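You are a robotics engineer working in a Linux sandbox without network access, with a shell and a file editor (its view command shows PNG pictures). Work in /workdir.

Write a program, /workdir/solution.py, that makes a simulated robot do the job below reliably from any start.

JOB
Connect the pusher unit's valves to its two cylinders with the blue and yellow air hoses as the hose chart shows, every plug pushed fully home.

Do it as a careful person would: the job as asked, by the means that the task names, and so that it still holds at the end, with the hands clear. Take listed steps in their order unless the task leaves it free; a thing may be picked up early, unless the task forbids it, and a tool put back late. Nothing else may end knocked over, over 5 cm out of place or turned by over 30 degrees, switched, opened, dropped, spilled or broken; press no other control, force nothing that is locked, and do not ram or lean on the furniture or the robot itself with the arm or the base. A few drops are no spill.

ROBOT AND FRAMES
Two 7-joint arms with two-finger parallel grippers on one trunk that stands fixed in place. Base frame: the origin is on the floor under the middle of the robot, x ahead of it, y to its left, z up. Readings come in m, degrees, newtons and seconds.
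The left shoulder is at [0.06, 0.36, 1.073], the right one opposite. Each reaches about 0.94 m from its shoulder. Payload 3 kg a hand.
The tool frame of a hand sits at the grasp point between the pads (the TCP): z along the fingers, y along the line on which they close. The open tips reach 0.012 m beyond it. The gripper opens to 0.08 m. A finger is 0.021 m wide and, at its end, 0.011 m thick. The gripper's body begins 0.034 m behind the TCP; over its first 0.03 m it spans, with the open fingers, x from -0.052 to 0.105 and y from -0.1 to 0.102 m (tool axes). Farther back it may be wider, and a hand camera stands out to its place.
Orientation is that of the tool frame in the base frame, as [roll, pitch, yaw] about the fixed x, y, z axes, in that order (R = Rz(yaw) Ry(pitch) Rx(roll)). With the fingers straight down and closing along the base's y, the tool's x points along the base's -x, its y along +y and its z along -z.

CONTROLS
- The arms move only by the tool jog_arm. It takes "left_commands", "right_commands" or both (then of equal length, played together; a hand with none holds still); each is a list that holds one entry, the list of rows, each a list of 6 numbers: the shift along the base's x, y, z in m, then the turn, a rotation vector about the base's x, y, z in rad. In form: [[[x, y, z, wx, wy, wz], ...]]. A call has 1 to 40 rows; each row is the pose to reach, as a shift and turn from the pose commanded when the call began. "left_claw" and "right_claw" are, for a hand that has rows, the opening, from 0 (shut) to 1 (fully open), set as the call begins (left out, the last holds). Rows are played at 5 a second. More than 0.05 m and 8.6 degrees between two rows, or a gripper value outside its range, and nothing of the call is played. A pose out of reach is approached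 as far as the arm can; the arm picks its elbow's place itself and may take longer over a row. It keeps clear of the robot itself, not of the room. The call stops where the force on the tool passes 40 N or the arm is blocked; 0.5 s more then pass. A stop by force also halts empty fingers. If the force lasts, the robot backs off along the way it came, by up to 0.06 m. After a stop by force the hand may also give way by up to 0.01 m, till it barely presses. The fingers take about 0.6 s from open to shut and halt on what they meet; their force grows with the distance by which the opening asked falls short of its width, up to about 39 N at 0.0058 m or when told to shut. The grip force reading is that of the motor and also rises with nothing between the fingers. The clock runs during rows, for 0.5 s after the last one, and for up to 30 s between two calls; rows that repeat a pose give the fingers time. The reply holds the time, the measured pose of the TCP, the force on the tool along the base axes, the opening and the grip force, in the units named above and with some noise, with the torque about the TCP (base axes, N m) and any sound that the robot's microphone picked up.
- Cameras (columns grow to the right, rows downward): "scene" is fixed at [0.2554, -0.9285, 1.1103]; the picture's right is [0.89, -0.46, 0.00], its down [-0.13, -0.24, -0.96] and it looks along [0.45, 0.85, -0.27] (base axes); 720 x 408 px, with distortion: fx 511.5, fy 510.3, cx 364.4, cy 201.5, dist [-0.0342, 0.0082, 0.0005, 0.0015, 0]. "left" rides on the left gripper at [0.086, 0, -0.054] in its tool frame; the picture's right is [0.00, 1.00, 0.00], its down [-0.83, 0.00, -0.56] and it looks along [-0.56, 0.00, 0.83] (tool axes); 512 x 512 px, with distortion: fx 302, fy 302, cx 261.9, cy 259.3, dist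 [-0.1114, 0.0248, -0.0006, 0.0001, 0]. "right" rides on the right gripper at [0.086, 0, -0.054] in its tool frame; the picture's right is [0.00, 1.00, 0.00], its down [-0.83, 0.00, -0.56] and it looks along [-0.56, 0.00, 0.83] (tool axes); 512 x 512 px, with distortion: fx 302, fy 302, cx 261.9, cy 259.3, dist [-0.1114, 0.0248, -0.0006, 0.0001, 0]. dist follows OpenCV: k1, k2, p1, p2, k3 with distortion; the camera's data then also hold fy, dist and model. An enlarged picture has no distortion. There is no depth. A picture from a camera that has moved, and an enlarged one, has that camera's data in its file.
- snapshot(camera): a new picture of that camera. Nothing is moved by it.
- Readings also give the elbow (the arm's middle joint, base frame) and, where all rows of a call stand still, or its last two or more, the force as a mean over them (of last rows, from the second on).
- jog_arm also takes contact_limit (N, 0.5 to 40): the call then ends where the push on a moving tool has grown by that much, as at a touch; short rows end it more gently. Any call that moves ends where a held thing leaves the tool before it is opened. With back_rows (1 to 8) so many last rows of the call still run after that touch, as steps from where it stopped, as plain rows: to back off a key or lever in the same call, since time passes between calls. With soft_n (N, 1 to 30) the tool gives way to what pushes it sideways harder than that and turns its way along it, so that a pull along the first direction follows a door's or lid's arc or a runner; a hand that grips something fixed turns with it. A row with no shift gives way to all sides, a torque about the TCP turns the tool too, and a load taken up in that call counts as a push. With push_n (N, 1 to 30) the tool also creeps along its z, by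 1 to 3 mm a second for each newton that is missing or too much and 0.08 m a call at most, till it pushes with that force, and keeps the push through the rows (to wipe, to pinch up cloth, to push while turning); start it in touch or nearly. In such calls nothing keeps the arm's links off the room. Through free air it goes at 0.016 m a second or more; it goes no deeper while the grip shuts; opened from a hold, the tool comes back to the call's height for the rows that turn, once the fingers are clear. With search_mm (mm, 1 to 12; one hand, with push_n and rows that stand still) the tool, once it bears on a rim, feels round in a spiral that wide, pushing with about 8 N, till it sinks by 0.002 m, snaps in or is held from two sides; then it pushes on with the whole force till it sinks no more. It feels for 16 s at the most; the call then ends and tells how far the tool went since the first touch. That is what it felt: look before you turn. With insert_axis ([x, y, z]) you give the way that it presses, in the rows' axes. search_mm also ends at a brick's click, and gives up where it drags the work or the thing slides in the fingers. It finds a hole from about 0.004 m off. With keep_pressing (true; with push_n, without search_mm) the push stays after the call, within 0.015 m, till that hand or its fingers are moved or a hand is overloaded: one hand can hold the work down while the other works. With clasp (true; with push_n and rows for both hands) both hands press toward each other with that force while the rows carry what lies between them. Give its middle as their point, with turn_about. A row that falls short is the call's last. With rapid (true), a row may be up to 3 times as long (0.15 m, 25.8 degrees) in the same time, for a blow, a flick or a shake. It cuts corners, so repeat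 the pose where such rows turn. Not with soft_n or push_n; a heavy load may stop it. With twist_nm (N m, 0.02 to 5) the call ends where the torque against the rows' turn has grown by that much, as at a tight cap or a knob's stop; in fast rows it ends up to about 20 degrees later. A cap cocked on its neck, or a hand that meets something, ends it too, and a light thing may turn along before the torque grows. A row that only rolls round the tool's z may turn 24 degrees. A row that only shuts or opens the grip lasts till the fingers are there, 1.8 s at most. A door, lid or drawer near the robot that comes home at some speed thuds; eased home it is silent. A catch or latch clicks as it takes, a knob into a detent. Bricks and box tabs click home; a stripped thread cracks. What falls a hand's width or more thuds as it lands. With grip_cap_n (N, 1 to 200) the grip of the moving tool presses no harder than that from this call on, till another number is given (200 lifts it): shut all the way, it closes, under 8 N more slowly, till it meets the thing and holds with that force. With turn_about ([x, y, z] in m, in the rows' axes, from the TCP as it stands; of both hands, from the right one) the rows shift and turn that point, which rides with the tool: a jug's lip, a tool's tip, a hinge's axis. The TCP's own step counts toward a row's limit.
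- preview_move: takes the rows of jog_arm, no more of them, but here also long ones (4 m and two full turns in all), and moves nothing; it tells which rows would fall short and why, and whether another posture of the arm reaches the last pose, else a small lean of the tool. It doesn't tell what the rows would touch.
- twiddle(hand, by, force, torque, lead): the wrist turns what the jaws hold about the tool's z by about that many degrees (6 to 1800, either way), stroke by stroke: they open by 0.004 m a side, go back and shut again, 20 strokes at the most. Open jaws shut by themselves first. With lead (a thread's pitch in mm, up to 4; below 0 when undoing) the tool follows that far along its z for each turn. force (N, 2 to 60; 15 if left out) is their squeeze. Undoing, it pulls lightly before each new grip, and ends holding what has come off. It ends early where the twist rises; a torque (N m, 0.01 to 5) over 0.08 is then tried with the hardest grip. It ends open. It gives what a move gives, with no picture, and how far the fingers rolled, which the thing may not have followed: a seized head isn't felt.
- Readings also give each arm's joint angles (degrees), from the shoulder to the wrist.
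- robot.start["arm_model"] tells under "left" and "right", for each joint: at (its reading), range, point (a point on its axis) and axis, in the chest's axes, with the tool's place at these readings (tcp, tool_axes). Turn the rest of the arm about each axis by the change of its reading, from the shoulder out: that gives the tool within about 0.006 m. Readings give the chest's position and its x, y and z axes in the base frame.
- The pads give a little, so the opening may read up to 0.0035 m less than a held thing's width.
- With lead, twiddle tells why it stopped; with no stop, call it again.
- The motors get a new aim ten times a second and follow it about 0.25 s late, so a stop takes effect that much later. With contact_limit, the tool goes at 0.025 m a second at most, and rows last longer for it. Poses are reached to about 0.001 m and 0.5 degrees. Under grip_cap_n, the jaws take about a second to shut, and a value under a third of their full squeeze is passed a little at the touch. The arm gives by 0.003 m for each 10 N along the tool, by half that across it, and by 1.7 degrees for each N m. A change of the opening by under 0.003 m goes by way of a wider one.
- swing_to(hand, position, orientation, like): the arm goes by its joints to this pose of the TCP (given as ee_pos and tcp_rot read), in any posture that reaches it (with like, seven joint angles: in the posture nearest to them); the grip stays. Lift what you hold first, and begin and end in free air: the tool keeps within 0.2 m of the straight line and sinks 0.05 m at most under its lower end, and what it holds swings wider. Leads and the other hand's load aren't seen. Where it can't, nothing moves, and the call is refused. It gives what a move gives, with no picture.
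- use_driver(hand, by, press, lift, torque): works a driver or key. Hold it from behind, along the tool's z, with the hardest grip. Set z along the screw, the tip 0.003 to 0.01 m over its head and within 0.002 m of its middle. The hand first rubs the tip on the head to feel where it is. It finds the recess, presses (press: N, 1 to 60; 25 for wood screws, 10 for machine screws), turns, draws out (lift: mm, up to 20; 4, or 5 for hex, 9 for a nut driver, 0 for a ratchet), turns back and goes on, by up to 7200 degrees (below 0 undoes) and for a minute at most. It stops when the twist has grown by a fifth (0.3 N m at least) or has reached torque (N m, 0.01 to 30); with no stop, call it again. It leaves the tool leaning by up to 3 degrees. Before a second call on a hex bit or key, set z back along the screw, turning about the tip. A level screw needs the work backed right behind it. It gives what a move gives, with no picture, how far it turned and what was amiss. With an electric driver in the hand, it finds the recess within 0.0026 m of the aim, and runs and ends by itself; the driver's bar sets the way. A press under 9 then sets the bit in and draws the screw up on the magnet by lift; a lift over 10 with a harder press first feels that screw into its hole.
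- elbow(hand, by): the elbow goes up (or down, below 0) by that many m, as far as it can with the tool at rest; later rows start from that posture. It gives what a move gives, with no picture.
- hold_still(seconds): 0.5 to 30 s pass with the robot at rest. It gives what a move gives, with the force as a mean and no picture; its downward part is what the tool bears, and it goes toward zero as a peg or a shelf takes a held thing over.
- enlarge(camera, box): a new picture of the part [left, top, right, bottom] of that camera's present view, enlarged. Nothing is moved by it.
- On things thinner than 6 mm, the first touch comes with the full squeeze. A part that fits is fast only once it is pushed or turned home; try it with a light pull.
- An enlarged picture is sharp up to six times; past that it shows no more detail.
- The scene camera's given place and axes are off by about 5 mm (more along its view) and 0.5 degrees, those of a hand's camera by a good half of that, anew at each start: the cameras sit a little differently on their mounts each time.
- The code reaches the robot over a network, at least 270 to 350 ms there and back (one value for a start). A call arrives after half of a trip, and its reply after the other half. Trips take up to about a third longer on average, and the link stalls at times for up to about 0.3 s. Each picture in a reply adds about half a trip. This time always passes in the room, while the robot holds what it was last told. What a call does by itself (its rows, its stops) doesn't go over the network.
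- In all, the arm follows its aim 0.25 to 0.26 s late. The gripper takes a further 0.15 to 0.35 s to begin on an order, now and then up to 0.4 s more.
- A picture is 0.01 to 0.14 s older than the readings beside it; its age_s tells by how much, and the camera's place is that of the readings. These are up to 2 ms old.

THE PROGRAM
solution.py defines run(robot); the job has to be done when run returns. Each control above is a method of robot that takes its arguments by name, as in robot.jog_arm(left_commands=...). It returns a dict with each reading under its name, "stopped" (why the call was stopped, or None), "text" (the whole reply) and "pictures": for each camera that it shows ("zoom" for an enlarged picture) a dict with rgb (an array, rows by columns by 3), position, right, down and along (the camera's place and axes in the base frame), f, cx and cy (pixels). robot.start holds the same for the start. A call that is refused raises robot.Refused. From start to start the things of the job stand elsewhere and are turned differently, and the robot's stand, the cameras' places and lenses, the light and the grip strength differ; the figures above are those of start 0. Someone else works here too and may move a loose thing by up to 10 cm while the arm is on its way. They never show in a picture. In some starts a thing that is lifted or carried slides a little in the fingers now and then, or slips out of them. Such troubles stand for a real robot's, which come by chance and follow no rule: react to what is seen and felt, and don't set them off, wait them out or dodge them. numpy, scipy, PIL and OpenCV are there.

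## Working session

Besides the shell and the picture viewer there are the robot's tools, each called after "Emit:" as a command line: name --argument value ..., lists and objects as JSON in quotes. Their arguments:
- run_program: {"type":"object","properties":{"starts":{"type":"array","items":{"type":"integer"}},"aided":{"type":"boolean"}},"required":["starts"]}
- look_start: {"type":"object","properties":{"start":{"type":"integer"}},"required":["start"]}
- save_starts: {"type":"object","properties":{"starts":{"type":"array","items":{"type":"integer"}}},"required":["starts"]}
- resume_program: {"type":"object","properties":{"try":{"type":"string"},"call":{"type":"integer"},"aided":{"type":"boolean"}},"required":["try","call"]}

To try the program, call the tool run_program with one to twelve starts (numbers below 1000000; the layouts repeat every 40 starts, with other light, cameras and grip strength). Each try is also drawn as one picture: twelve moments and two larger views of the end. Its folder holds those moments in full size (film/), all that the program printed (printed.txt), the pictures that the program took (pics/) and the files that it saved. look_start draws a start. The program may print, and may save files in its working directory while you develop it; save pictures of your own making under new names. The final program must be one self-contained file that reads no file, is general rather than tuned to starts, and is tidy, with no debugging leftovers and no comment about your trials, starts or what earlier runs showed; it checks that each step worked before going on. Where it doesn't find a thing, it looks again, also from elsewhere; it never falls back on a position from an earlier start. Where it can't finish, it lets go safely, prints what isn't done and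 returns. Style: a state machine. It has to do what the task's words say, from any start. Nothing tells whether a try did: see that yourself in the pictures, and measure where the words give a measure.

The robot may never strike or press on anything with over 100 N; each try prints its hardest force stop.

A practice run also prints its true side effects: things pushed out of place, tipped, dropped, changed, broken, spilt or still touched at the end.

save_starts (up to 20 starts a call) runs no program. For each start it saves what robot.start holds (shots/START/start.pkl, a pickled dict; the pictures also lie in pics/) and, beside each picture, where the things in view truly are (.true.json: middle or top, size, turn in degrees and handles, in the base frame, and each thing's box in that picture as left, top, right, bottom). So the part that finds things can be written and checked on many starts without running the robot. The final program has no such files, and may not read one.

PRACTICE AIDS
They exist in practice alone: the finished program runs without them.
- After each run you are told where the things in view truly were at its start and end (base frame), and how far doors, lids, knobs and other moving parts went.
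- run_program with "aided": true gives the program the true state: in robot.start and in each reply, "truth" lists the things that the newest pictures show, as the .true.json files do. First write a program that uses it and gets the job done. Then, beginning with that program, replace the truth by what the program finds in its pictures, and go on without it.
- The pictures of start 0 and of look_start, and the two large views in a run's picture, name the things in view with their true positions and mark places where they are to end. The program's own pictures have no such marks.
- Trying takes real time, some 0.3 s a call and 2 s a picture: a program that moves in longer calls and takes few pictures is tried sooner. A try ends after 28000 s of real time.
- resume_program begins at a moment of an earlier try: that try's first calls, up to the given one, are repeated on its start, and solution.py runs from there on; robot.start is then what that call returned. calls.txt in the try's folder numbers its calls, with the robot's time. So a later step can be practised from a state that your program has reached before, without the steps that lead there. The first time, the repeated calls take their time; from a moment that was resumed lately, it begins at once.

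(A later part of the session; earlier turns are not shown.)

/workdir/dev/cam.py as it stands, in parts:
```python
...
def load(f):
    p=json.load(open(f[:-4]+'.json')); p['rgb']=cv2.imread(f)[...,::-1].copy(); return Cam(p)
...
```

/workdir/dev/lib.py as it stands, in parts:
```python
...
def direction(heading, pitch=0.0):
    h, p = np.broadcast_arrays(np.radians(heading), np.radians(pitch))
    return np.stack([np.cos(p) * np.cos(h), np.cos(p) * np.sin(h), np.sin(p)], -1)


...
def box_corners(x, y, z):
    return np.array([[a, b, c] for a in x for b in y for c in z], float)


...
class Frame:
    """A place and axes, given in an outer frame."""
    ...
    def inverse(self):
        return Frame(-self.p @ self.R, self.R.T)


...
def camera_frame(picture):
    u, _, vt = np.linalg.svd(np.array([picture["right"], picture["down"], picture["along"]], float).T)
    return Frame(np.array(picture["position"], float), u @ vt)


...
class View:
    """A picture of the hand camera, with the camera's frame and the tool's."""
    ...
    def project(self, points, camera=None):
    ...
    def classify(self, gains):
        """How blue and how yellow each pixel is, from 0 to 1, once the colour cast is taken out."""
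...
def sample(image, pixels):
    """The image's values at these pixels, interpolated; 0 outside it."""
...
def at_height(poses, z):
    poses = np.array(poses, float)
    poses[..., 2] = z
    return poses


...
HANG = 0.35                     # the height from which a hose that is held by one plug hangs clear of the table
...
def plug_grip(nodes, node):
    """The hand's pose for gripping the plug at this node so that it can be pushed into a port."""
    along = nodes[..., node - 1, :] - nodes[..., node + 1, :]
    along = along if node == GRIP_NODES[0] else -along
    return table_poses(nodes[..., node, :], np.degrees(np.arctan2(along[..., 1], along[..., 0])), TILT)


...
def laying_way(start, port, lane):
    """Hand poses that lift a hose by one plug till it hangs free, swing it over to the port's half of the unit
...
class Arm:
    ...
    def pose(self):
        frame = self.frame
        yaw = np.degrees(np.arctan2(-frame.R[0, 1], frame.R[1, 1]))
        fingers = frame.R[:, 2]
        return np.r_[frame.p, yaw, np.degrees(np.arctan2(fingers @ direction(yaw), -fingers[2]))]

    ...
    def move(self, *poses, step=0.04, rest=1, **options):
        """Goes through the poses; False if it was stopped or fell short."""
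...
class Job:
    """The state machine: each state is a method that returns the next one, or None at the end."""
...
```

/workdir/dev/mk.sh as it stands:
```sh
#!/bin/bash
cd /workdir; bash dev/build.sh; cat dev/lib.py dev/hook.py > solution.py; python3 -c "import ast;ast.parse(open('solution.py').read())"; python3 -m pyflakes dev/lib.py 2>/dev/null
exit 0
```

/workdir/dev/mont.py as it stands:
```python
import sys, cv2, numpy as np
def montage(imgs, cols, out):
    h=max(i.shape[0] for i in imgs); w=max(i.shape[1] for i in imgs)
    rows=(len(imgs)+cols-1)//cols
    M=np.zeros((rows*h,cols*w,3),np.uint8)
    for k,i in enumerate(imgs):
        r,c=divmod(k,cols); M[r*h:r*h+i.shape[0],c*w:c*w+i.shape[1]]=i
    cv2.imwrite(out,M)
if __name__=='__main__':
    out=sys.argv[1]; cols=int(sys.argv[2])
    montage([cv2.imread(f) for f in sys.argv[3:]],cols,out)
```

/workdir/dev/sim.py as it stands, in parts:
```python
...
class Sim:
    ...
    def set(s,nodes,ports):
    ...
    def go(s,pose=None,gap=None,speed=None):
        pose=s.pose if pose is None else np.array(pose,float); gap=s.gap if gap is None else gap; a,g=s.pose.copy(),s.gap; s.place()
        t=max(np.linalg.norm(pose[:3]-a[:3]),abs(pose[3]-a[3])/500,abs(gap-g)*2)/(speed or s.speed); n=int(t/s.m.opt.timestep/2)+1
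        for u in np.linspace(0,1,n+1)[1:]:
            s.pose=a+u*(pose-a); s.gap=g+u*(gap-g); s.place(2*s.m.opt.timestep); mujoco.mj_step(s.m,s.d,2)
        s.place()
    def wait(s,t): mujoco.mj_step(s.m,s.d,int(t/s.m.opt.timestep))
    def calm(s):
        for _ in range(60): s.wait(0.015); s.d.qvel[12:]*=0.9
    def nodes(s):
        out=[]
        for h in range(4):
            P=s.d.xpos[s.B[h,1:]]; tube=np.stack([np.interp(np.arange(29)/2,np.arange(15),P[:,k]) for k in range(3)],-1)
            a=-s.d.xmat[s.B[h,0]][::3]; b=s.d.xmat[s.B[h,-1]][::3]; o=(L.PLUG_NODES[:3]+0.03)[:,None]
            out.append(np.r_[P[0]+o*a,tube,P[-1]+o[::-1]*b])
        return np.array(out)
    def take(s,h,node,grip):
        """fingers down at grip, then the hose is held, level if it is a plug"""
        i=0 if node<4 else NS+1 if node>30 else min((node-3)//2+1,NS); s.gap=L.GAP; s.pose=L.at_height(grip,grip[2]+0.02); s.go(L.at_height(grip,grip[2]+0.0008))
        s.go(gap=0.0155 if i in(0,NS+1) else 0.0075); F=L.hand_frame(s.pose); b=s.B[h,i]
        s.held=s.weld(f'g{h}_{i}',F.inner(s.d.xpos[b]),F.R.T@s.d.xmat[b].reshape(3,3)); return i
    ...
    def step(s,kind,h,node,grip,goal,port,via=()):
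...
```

```bash
cd /workdir; cat > dev/t16.py <<'EOF'
# hang of the hose: real pictures against my model
from sim import *
import cv2,json
from io_ import *
run='runs/019_start0'; wp,wR=pickle.load(open(run+'/work.pkl','rb')); W=L.Frame(wp,wR)
S=Sim(lam=0.095,plug=4.7,mu=0.38)
def far(i): return np.c_[np.full(35,0.5-0.03*i),np.linspace(0,0.415,35),np.full(35,T+0.007)]
line=np.c_[np.full(35,-0.15),0.2-L.LINK*np.arange(35),np.full(35,T+0.007)]
S.set([line]+[far(i) for i in range(3)],[(None,None)]*4); S.wait(0.2); g=L.plug_grip(S.nodes()[0,:,:2],2); S.take(0,2,g); S.go(L.at_height(g,0.37))
ims=[]
for tilt,f in ((20,'112'),(-20,'116')):
    S.go([-0.12,-0.05,0.37,-28,tilt]); S.calm(); S.calm(); S.calm(); n=S.nodes()[0]; print(tilt,'tip below',(0.37-n[-1,2]+0.0066).round(3),'behind',np.linalg.norm(n[-1,:2]-[-0.12,-0.05]).round(3))
    d=json.load(open(f'{run}/pics/{f}_scene.json')); im=cv2.imread(f'{run}/pics/{f}_scene.png'); d['rgb']=im
    v=L.View(d,W.inverse()@L.camera_frame(d),L.IDENTITY); px=v.project(n); im=cv2.resize(im,None,fx=2,fy=2,interpolation=cv2.INTER_CUBIC)
    for p in px: cv2.circle(im,(int(2*p[0]+20),int(2*p[1])),1,(0,0,255),-1)
    x=int(2*px[:,0].mean()); ims.append(im[:,max(x-200,0):x+200])
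montage(ims,2,'dev/m.png')
EOF
OMP_NUM_THREADS=1 python3 dev/t16.py
```

```text
20 tip below 0.376 behind 0.066
-20 tip below 0.347 behind 0.088
```

View /workdir/dev/m.png

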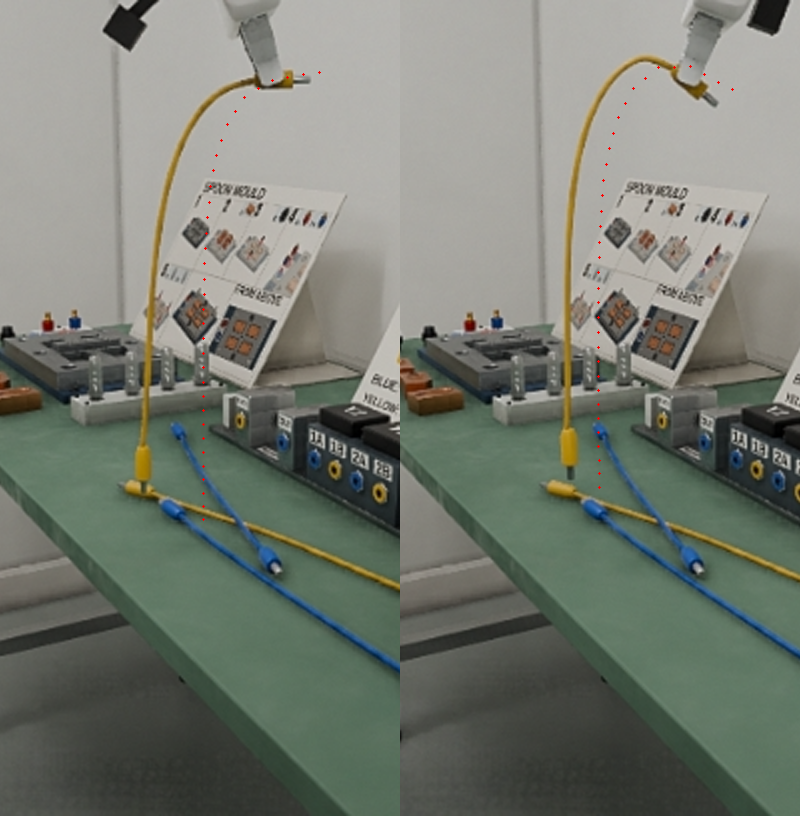

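```bash
cd /workdir; cat > dev/t16.py <<'EOF'
from sim import *
import cv2,json
from io_ import *
run='runs/019_start0'; wp,wR=pickle.load(open(run+'/work.pkl','rb')); W=L.Frame(wp,wR); H=np.array([-0.12,-0.05,0.37]); a=L.direction(-28.); nrm=L.direction(62.)
for f in '109 110 111 112 114 115 116'.split():
    d=json.load(open(f'{run}/pics/{f}_scene.json')); d['rgb']=cv2.imread(f'{run}/pics/{f}_scene.png')[...,::-1].copy()
    v=L.View(d,W.inverse()@L.camera_frame(d),L.IDENTITY); v.classify(np.ones(3)); o=[]
    for z in (0.35,0.3,0.25,0.2,0.15,0.1,0.06):
        b=np.linspace(0.03,0.16,131); P=H*[1,1,0]+[0,0,z]-b[:,None]*a; m=L.sample(v.masks[1],v.project(P)); o.append((m*b).sum()/m.sum())
    zz=np.linspace(0.08,0.012,69); P=H*[1,1,0]-o[-1]*a+zz[:,None]*[0,0,1]; m=L.sample(v.masks[1],v.project(P)); e=zz[np.argmax(m<0.3)]
    print(f,np.round(o,3),'tip below %.3f'%(0.37-e+0.013))
def far(i): return np.c_[np.full(35,0.5-0.03*i),np.linspace(0,0.415,35),np.full(35,T+0.007)]
line=np.c_[np.full(35,-0.15),0.2-L.LINK*np.arange(35),np.full(35,T+0.007)]
for lam,plug in ((0.12,4),(0.135,4),(0.15,4),(0.135,2.5)):
  S=Sim(lam=lam,plug=plug,mu=0.8)
  S.set([line]+[far(i) for i in range(3)],[(None,None)]*4); S.wait(0.2); g=L.plug_grip(S.nodes()[0,:,:2],2); S.take(0,2,g); S.go(L.at_height(g,0.37))
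  for tilt in (20,-20):
    S.go([*H,-28,tilt]); S.calm(); S.calm(); S.calm(); n=S.nodes()[0]; b=-(n-H)@a; k=n[:,2].argmax()
    print(lam,plug,tilt,np.interp((0.35,0.3,0.25,0.2,0.15,0.1,0.06),n[k:,2][::-1],b[k:][::-1]).round(3),'tip below',(0.37-n[-1,2]+0.0066).round(3))
EOF
OMP_NUM_THREADS=1 python3 dev/t16.py
```

```text
109 [0.041 0.073 0.085 0.092 0.093 0.1   0.102] tip below 0.346
110 [0.04  0.072 0.082 0.088 0.088 0.093 0.097] tip below 0.361
111 [0.04  0.068 0.076 0.078 0.074 0.074 0.073] tip below 0.303
112 [0.041 0.073 0.084 0.091 0.092 0.098 0.101] tip below 0.364
114 [0.072 0.092 0.101 0.106 0.107 0.115   nan] tip below 0.303
115 [0.069 0.087 0.091 0.093 0.089 0.092 0.092] tip below 0.332
116 [0.069 0.087 0.093 0.097 0.094 0.098 0.097] tip below 0.336
0.12 4 20 [0.033 0.066 0.079 0.085 0.088 0.09  0.091] tip below 0.368
0.12 4 -20 [0.073 0.1   0.112 0.118 0.121 0.123 0.125] tip below 0.331
0.135 4 20 [0.034 0.071 0.087 0.096 0.101 0.105 0.107] tip below 0.364
0.135 4 -20 [0.08  0.111 0.127 0.135 0.141 0.146 0.149] tip below 0.32
0.15 4 20 [0.034 0.075 0.095 0.107 0.115 0.12  0.124] tip below 0.358
0.15 4 -20 [0.086 0.122 0.142 0.154 0.163 0.171 0.175] tip below 0.309
0.135 2.5 20 [0.031 0.069 0.087 0.098 0.105 0.11  0.113] tip below 0.364
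0.135 2.5 -20 [0.077 0.112 0.13  0.141 0.149 0.156 0.161] tip below 0.32/workdir/dev/t16.py:9: RuntimeWarning: invalid value encountered in scalar divide
  b=np.linspace(0.03,0.16,131); P=H*[1,1,0]+[0,0,z]-b[:,None]*a; m=L.sample(v.masks[1],v.project(P)); o.append((m*b).sum()/m.sum())
```

```bash
cd /workdir; cat /tmp/reh_v2.txt; cat > dev/t17.py <<'EOF'
# laying paths in my model, with a random swing
from sim import *
import multiprocessing as mp
def far(i): return np.c_[np.full(35,0.5-0.03*i),np.linspace(0,0.415,35),np.full(35,T+0.007)]
def arc(y0=0.2,run=0.235,z0=0.30,t0=-20,t1=20,yaw0=84,turn=36,dx=0.028,zp=1,lane=-0.16,z1=0.04):
    s=np.linspace(0,1,10); a=s*np.pi/2
    return np.stack([np.full(10,lane+dx),0.018+y0-run*np.sin(a),z1+(z0-z1)*np.cos(a)**zp,turn*s**2-yaw0,t0+(t1-t0)*s],-1)
def trial(a):
    kw,seed=a; rng=np.random.default_rng(seed); S=Sim(lam=rng.uniform(0.105,0.12),plug=rng.uniform(3.5,5),mu=rng.uniform(0.55,0.8),roll=rng.choice([0.0001,0.0005,0.002]))
    line=np.c_[np.full(35,-0.15),-0.1+L.LINK*np.arange(35),np.full(35,T+0.007)]; W=arc(**kw)
    S.set([line]+[far(i) for i in range(3)],[(None,None)]*4); S.wait(0.1); g=L.plug_grip(S.nodes()[0,:,:2],2); S.take(0,2,g); z=S.pose[2]-S.nodes()[0,2,2]; S.go(L.at_height(g,0.37),speed=0.5)
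    top=L.at_height(W[0],0.36); S.go(top,speed=0.5); S.calm(); S.calm()
    off=np.r_[rng.normal(0,0.008),rng.normal(0,0.015),0,0,0]; S.go(top+off,speed=0.1); S.calm(); S.go(top,speed=0.4); S.wait(rng.uniform(0,1.1)); tr=[]
    for v in W: S.go(v,speed=0.075); tr.append(S.nodes()[0,-1])
    S.wait(0.3); S.go([-0.073,0.018,0.035,0,20],speed=0.1); S.go([-0.04,0.018,z,0,20]); S.go([-0.018,0.018,z,0,20]); S.wait(0.5); n=S.nodes()[0]; g=L.plug_grip(n[:,:2],32)
    return np.r_[g[0]+0.16,g[1]-0.018,g[3]],np.array(tr)
if __name__=='__main__':
  with mp.Pool(2) as p:
    for kw in eval(sys.argv[1]):
        R=p.map(trial,[(kw,s) for s in range(int(sys.argv[2]))]); E=np.array([r[0] for r in R]); tr=np.array([r[1] for r in R])
        print(kw,'dx',np.sort(1000*E[:,0]).round().astype(int).tolist(),'dy %.3f head %.0f'%(E[:,1].mean(),E[:,2].mean())); print('   tip y',(1000*(tr[:,:,1].mean(0)-0.018)).round().astype(int).tolist(),'sd x',(1000*tr[:,:,0].std(0)).round().astype(int).tolist(),'z',(1000*(tr[:,:,2].mean(0)-T)).round().astype(int).tolist(),flush=True)
EOF
time OMP_NUM_THREADS=1 python3 dev/t17.py "[{},dict(run=0.28),dict(run=0.3,z0=0.31)]" 12
```

```text
34 ok 18 rL2ppLrrrrrrL(3)2t2L2
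49 slow 49 rL2rL(2)2rrrr!!!!!!!!!!!!!!!!!!!!!!!!!!!!!!!!!!!!!!!!
55 slow 49 rL2L2rrr!!!!!!!!!!!!!!!!!!!!!!!!!!!!!!!!!!!!!!!!!!
{} dx [-13, -11, -11, -8, -8, -7, -6, -1, 1, 1, 2, 10] dy 0.280 head 85
   tip y [309, 302, 300, 299, 297, 296, 296, 296, 298, 300] sd x [8, 5, 5, 5, 5, 5, 5, 5, 5, 6] z [8, 7, 6, 6, 5, 4, 5, 7, 9, 8]
{'run': 0.28} dx [-3, 0, 1, 1, 2, 4, 5, 6, 6, 9, 10, 12] dy 0.264 head 74
   tip y [309, 296, 292, 289, 286, 284, 281, 280, 279, 279] sd x [8, 5, 4, 4, 4, 4, 4, 4, 4, 4] z [8, 7, 6, 6, 5, 5, 4, 6, 7, 8]
{'run': 0.3, 'z0': 0.31} dx [-22, -22, -18, -14, -14, -12, 1, 2, 2, 6, 11, 16] dy 0.242 head 69
   tip y [312, 257, 249, 248, 246, 245, 244, 244, 244, 246] sd x [7, 8, 7, 6, 7, 7, 7, 7, 7, 7] z [16, 8, 7, 6, 6, 4, 4, 7, 9, 8]
real	3m48.571s
user	4m56.332s
sys	0m0.235s
```

```bash
cd /workdir; export OMP_NUM_THREADS=1; python3 dev/logv.py runs/021_start24 2 3; cp dev/m.png dev/m0.png; python3 dev/logv.py runs/021_start30 3 4; cp dev/m.png dev/m1.png; python3 dev/logv.py runs/021_start35 1 2; cp dev/m.png dev/m2.png; python3 dev/logv.py runs/021_start31 1 2; python3 - <<'EOF'
import cv2,numpy as np
I=[cv2.imread(f'/workdir/dev/{n}.png')[:,:934] for n in ('m0','m1','m2','m')]; I=[cv2.resize(i,None,fx=1.5,fy=1.5) for i in I]
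cv2.imwrite('/workdir/dev/m.png',np.vstack(I))
EOF
```

```text
(no output)
```

View /workdir/dev/m.png

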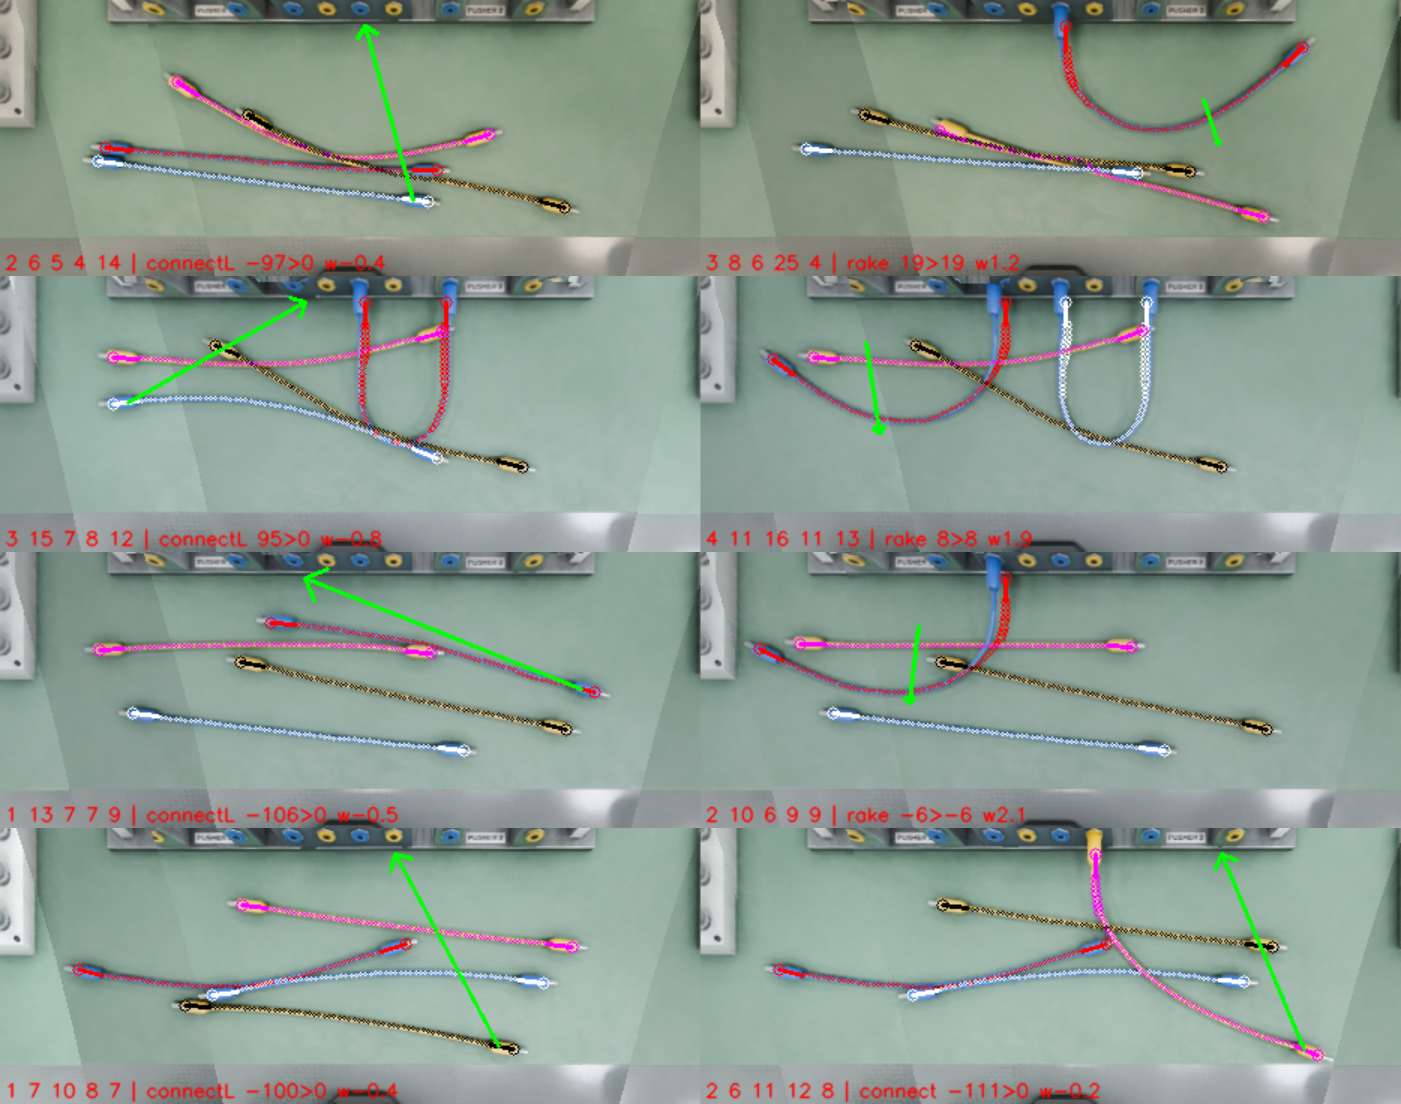

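```bash
cd /workdir; cat > dev/probe4.py <<'EOF'

def _lay(self):
    arm=self.arm; out=[]; rng=np.random.default_rng(1)
    def shot(tag):
        p=self.robot.snapshot(camera='scene')['pictures']['scene']; out.append((tag,p,arm.pose))
    port='2A'; W=laying_way(arm.pose,port,-0.16)
    for k in range(10):
        start=np.array([-0.17,rng.uniform(-0.25,0.1),HANG,-90 if k%3 else 90,20.]); W=laying_way(start,port,-0.16)
        arm.move(start,step=0.02)
        arm.move(*W[2:4], step=0.012, rest=6)
        arm.move(W[4],step=0.02,rest=0); shot(k)
        arm.move(*W[5:7],step=0.02,rest=0); shot(k)
        arm.move(*W[7:9],step=0.02,rest=0); shot(k)
        arm.move(*W[9:],step=0.02,rest=0); shot(k)
        arm.move([-0.06,-0.018,0.035,0,20],step=0.015,rest=0); shot(k)
        arm.move([-0.11,-0.018,HANG,40,20],step=0.02,rest=0)
        if arm.width<0.0108: break
    _pk.dump((out,arm.work.p,arm.work.R,self.step.hose.colour),open('lays.pkl','wb'))
    self.way=W; self.steps=100; self.attempts=9
    return _l0(self)
_l0=Job.lay_out; _lay.__name__='lay_out'; Job.lay_out=_lay
EOF
cat dev/lib.py dev/hook.py dev/probe4.py > solution.py; cat /tmp/reh_v2.txt
```

```text
34 ok 18 rL2ppLrrrrrrL(3)2t2L2
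49 slow 49 rL2rL(2)2rrrr!!!!!!!!!!!!!!!!!!!!!!!!!!!!!!!!!!!!!!!!
55 slow 49 rL2L2rrr!!!!!!!!!!!!!!!!!!!!!!!!!!!!!!!!!!!!!!!!!!
v2 ok 58 of 60 fell 0 steps 50/90/max [10. 12. 18.] mean 10.6 plan cpu/step 1.1 t 3415
```

Emit:
run_program --starts '[24,34]'

```text
start 24: the program ran to its end; ended at 709 s after 272 calls; force stops 0; side effects: none; picture: runs/023_start24/film.png
truly, at the start (base frame, m): blue air hose middle [0.607, -0.074, 0.743]; blue hose plug middle [0.632, 0.117, 0.747], turned 173.0 degrees; blue hose plug middle [0.585, -0.264, 0.747], turned -7.0 degrees; yellow air hose middle [0.689, -0.269, 0.745]; yellow hose plug middle [0.764, -0.092, 0.747], turned 165.0 degrees; yellow hose plug middle [0.621, -0.448, 0.747], turned -20.0 degrees; blue air hose middle [0.675, -0.2, 0.745]; blue hose plug middle [0.67, -0.008, 0.747], turned -2.0 degrees; blue hose plug middle [0.681, -0.392, 0.747], turned -175.0 degrees; yellow air hose middle [0.718, -0.177, 0.743]; yellow hose plug middle [0.735, 0.014, 0.747], turned 172.0 degrees; yellow hose plug middle [0.705, -0.369, 0.747], turned -6.0 degrees; guide pillar middle [0.7, 0.225, 0.784], turned 0.0 degrees; guide pillar middle [0.75, 0.225, 0.784], turned 0.0 degrees; guide pillar middle [0.8, 0.225, 0.784], turned 0.0 degrees; thick guide pillar middle [0.85, 0.225, 0.784], turned 0.0 degrees
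truly, at the end (base frame, m): blue air hose middle [0.627, -0.329, 0.749]; blue hose plug middle [0.647, -0.518, 0.747], turned 15.0 degrees; blue hose plug middle [0.67, -0.154, 0.748], turned 127.0 degrees; yellow air hose middle [0.623, -0.312, 0.745]; yellow hose plug middle [0.654, -0.123, 0.747], turned 173.0 degrees; yellow hose plug middle [0.581, -0.499, 0.747], turned -16.0 degrees; blue air hose middle [0.628, -0.354, 0.746]; blue hose plug middle [0.636, -0.163, 0.747], turned 178.0 degrees; blue hose plug middle [0.638, -0.546, 0.747], turned 4.0 degrees; yellow air hose middle [0.651, -0.354, 0.743]; yellow hose plug middle [0.618, -0.164, 0.747], turned 8.0 degrees; yellow hose plug middle [0.691, -0.541, 0.747], turned -165.0 degrees; bronze filter middle [0.705, -0.62, 0.757], turned 0.0 degrees; bronze filter middle [0.755, -0.62, 0.757], turned 0.0 degrees; bronze filter middle [0.805, -0.62, 0.757], turned 0.0 degrees; pick head body middle [0.625, -0.78, 0.769], turned -84.0 degrees
Not done: the hose from 1A to pusher 1 OUT.
Not done: the hose from 1B to pusher 1 BACK.
Not done: the hose from 2A to pusher 2 OUT.
Not done: the hose from 2B to pusher 2 BACK.
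 p rake p p p 1A | real 705

start 34: the program ran to its end; ended at 368 s after 156 calls; force stops 0; side effects: none; picture: runs/023_start34/film.png
truly, at the start (base frame, m): blue air hose middle [0.704, -0.267, 0.743]; blue hose plug middle [0.75, -0.081, 0.747], turned 166.0 degrees; blue hose plug middle [0.66, -0.454, 0.747], turned -14.0 degrees; yellow air hose middle [0.597, -0.148, 0.743]; yellow hose plug middle [0.621, 0.042, 0.747], turned 173.0 degrees; yellow hose plug middle [0.575, -0.339, 0.747], turned -7.0 degrees; blue air hose middle [0.675, -0.135, 0.743]; blue hose plug middle [0.684, 0.057, 0.747], turned 178.0 degrees; blue hose plug middle [0.668, -0.326, 0.747], turned -2.0 degrees; yellow air hose middle [0.771, -0.126, 0.743]; yellow hose plug middle [0.773, 0.066, 0.747], turned 180.0 degrees; yellow hose plug middle [0.771, -0.318, 0.747], turned 0.0 degrees; guide pillar middle [0.7, 0.225, 0.784], turned 0.0 degrees; guide pillar middle [0.75, 0.225, 0.784], turned 0.0 degrees; guide pillar middle [0.8, 0.225, 0.784], turned 0.0 degrees; thick guide pillar middle [0.85, 0.225, 0.784], turned 0.0 degrees
truly, at the end (base frame, m): blue air hose middle [0.703, -0.267, 0.743]; blue hose plug middle [0.748, -0.08, 0.747], turned -13.0 degrees; blue hose plug middle [0.659, -0.453, 0.747], turned 167.0 degrees; yellow air hose middle [0.659, -0.294, 0.747]; yellow hose plug middle [0.753, -0.14, 0.749], turned -66.0 degrees; yellow hose plug middle [0.631, -0.481, 0.747], turned -177.0 degrees; blue air hose middle [0.667, -0.055, 0.743]; blue hose plug middle [0.663, 0.137, 0.747], turned -178.0 degrees; blue hose plug middle [0.677, -0.247, 0.747], turned 3.0 degrees; yellow air hose middle [0.771, -0.125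, 0.743]; yellow hose plug middle [0.773, 0.067, 0.747], turned 180.0 degrees; yellow hose plug middle [0.771, -0.317, 0.747], turned 0.0 degrees; guide pillar middle [0.7, 0.225, 0.784], turned 0.0 degrees; guide pillar middle [0.75, 0.225, 0.784], turned 0.0 degrees; guide pillar middle [0.8, 0.225, 0.784], turned 0.0 degrees; thick guide pillar middle [0.85, 0.225, 0.784], turned 0.0 degrees
Not done: the hose from 1A to pusher 1 OUT.
Not done: the hose from 1B to pusher 1 BACK.
Not done: the hose from 2A to pusher 2 OUT.
Not done: the hose from 2B to pusher 2 BACK.
 p 1B | real 361
```

```bash
cd /workdir; bash dev/mk.sh; cat > dev/lays.py <<'EOF'
import sys,pickle; sys.path.insert(0,'/workdir/dev')
import numpy as np,cv2,lib as L
from io_ import *
O,wp,wR,c=pickle.load(open(sys.argv[1]+'/lays.pkl','rb')); print(len(O),O[0][1]['rgb'].shape); n=int(sys.argv[2])
W=L.Frame(wp,wR); ims=[]
for t,p,pose in O:
    v=L.View(p,W.inverse()@L.camera_frame(p),L.IDENTITY); b=v.project(L.box_corners((-0.27,-0.05),(-0.38,0.),(-0.035,0.25))); x0,y0=np.maximum(b.min(0),0).astype(int); x1,y1=b.max(0).astype(int)
    im=np.ascontiguousarray(p['rgb'][y0:y1,x0:x1,::-1])
    for q in v.project(np.c_[np.full(12,-0.146),np.linspace(-0.38,-0.05,12),np.full(12,-0.035)]): cv2.circle(im,(int(q[0]-x0),int(q[1]-y0)),1,(0,0,255),-1)
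    cv2.putText(im,str(t),(3,15),0,0.5,(0,0,255)); ims.append(im)
a,b=(int(sys.argv[3]),int(sys.argv[4])) if len(sys.argv)>3 else (0,99)
ims=ims[a*n:b*n]; k=len(ims)//n
montage([ims[i*n+j] for j in range(n) for i in range(k)],k,'dev/m.png')
EOF
python3 dev/lays.py runs/023_start24 5; grep -n "stopped\|thud" runs/023_start34/log.txt | tail -3 | cut -c1-300; grep -A60 "^lay_out" runs/023_start34/log.txt | grep play | awk '{for(i=1;i<=NF;i++) if($i=="w") printf "%s ",$(i+1)}'; echo;  grep -A100 "^lay_out" runs/023_start24/log.txt | grep play | awk '{for(i=1;i<=NF;i++) if($i=="w") printf "%s ",$(i+1)}'
```

```text
50 (408, 720, 3)
38:   play 28 21 -> [-0.1111, 0.227, -0.028] [87.5, 0.0] at [-0.1109, 0.2268, -0.0234] [87.6, -0.3] w 0.0218 F [0.6, -0.9, 0.3] {'contact_limit': 4} t 68.1 stopped in row 18 (right hand): the force on the tool changed by as much as was asked; the commanded 
134:   play 109 16 -> [-0.11, -0.018, 0.35] [40.0, 20.0] at [-0.0804, -0.0183, 0.1606] [15.6, 20.6] w 0.0002 F [-1.0, -0.4, 0.0] {} t 345.4 stopped in row 8 (right hand): the held thing left the tool; the commanded pose is now the measured  thud
0.0126 0.0126 0.0126 0.0126 0.0126 0.0126 0.0126 0.0126 0.0126 0.0126 0.0126 0.0126 0.0126 0.0126 0.0126 0.0126 0.0126 0.0126 0.0126 0.0126 0.0126 0.0126 0.0126 0.0126 0.0126 0.0126 0.0126 0.0126 0.0126 0.0126 0.0126 0.0126 0.0126 0.0126 0.0126 0.0126 0.0126 0.0126 0.0126 0.0126 0.0126 0.0126 0.0126 0.0126 0.0126 0.0126 0.0126 0.0126 0.0126 0.0126 0.0126 0.0124 0.0124 0.0124 0.0124 0.0124 0.0124 0.0124 0.0118 0.0002 
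0.0126 0.0126 0.0126 0.0126 0.0126 0.0126 0.0126 0.0126 0.0126 0.0126 0.0126 0.0126 0.0126 0.0126 0.0126 0.0125 0.0126 0.0125 0.0126 0.0126 0.0126 0.0126 0.0126 0.0126 0.0125 0.0126 0.0125 0.0126 0.0126 0.0126 0.0126 0.0126 0.0126 0.0126 0.0126 0.0126 0.0126 0.0126 0.0126 0.0126 0.0126 0.0125 0.0126 0.0125 0.0126 0.0126 0.0126 0.0126 0.0126 0.0126 0.0125 0.0126 0.0125 0.0126 0.0126 0.0126 0.0126 0.0126 0.0126 0.0126 0.0125 0.0126 0.0126 0.0126 0.0126 0.0126 0.0126 0.0125 0.0126 0.0125 0.0126 0.0126 0.0126 0.0126 0.0126 0.0126 0.0125 0.0126 0.0125 0.0126 0.0126 0.0126 0.0126 0.0126 0.0126 0.0126 0.0125 0.0126 0.0126 0.0125 0.0223 0.0223 0.0798 0.0798 0.0798 
```

View /workdir/dev/m.png

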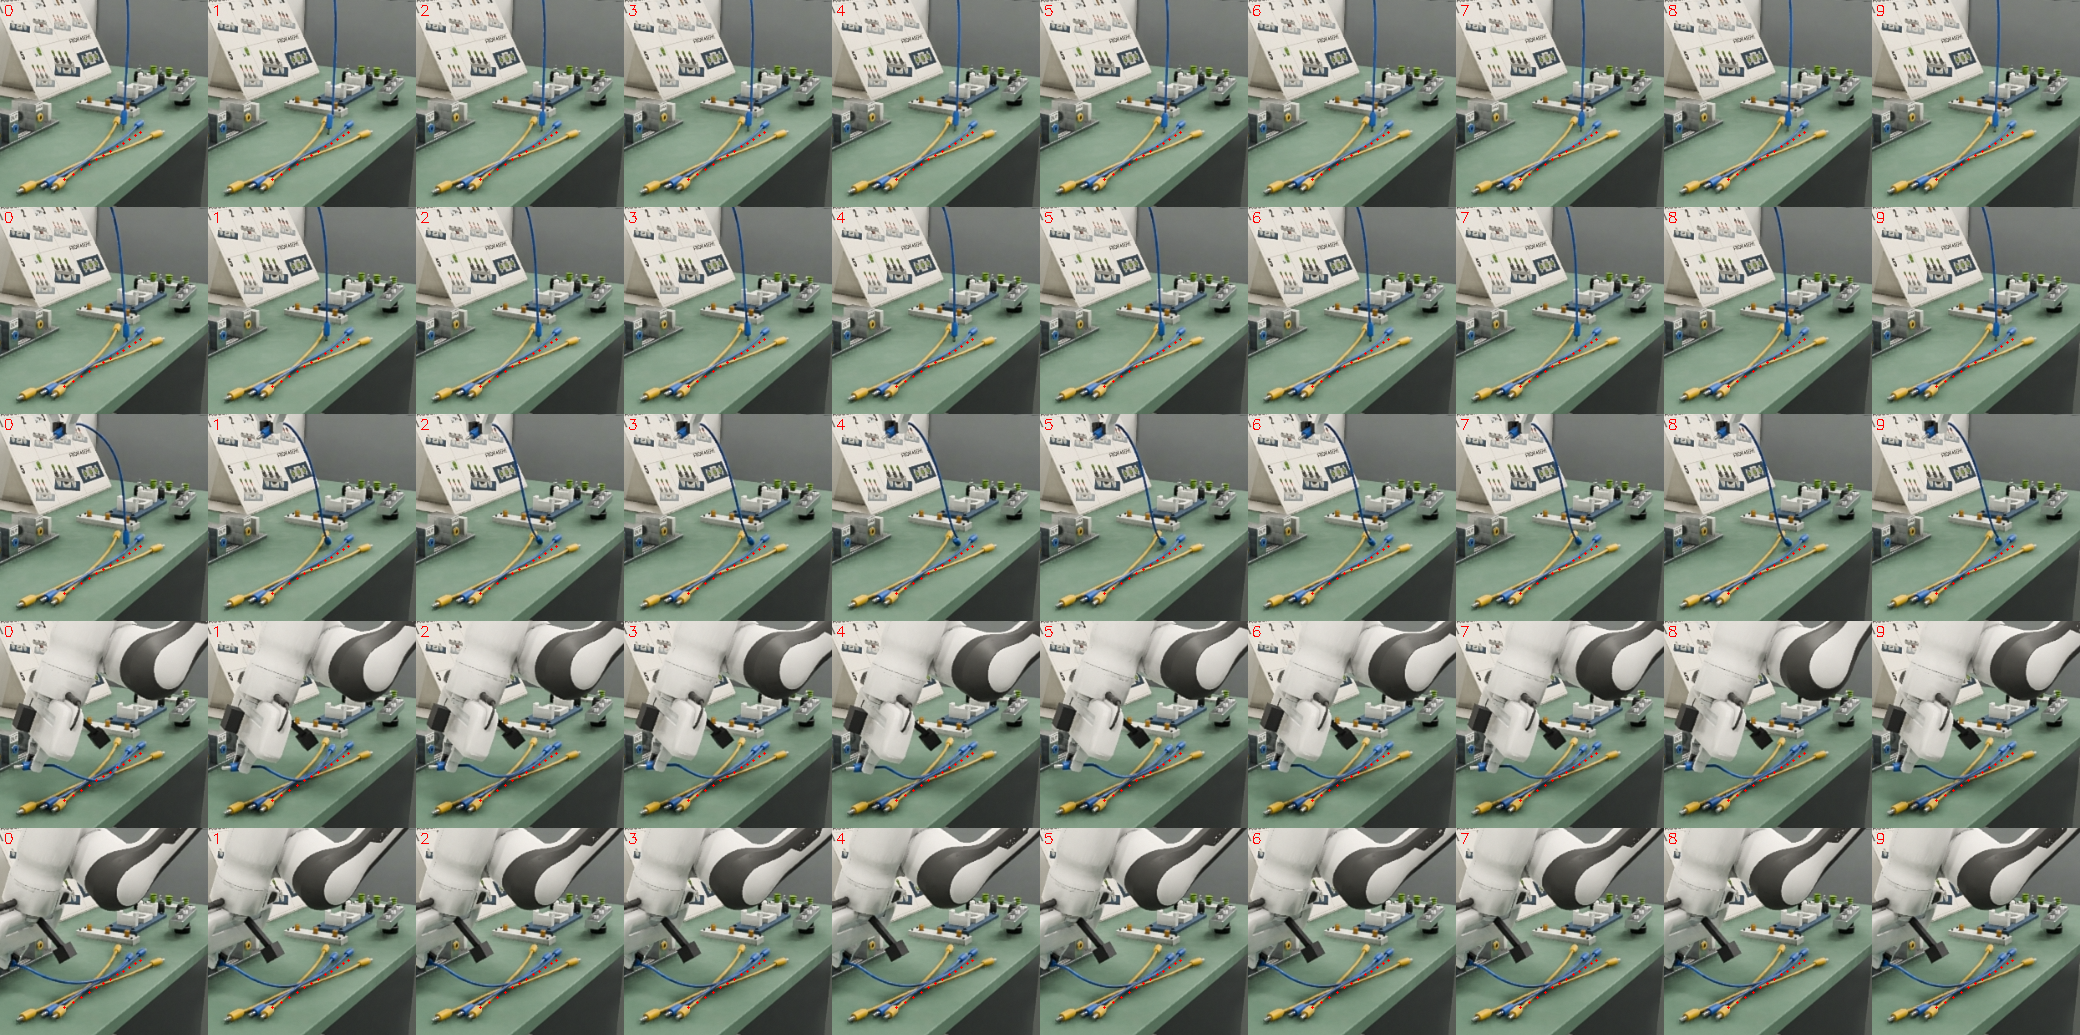

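```bash
cd /workdir; cat > dev/lays2.py <<'EOF'
import sys,pickle; sys.path.insert(0,'/workdir/dev')
import numpy as np,cv2,lib as L
from io_ import *
ims=[]
for spec in sys.argv[2:]:
  run,ks=spec.split(':'); O,wp,wR,c=pickle.load(open(run+'/lays.pkl','rb')); W=L.Frame(wp,wR); n=int(sys.argv[1])
  for k in map(int,ks.split(',')):
    for t,p,pose in O[k*n:k*n+3]:
        v=L.View(p,W.inverse()@L.camera_frame(p),L.IDENTITY); y,z=np.meshgrid(np.arange(-0.0,-0.40,-0.0014),np.arange(0.36,-0.06,-0.0014)); P=np.stack([0*y-0.141,y,z],-1)
        im=L.sample(np.ascontiguousarray(p['rgb'][...,::-1]),v.project(P)).copy()
        for yy in np.arange(0,0.4,0.05): cv2.line(im,(int(yy/0.0014),282),(int(yy/0.0014),290),(0,0,255))
        cv2.line(im,(0,282),(300,282),(0,0,255)); cv2.circle(im,(int(-pose[1]/0.0014),int((0.36-pose[2])/0.0014)),3,(0,0,255),-1); ims.append(im)
montage(ims,6,'dev/m.png')
EOF
python3 dev/lays2.py 5 runs/023_start24:0,1,2,3 runs/023_start34:0,1
```

```text
(no output)
```

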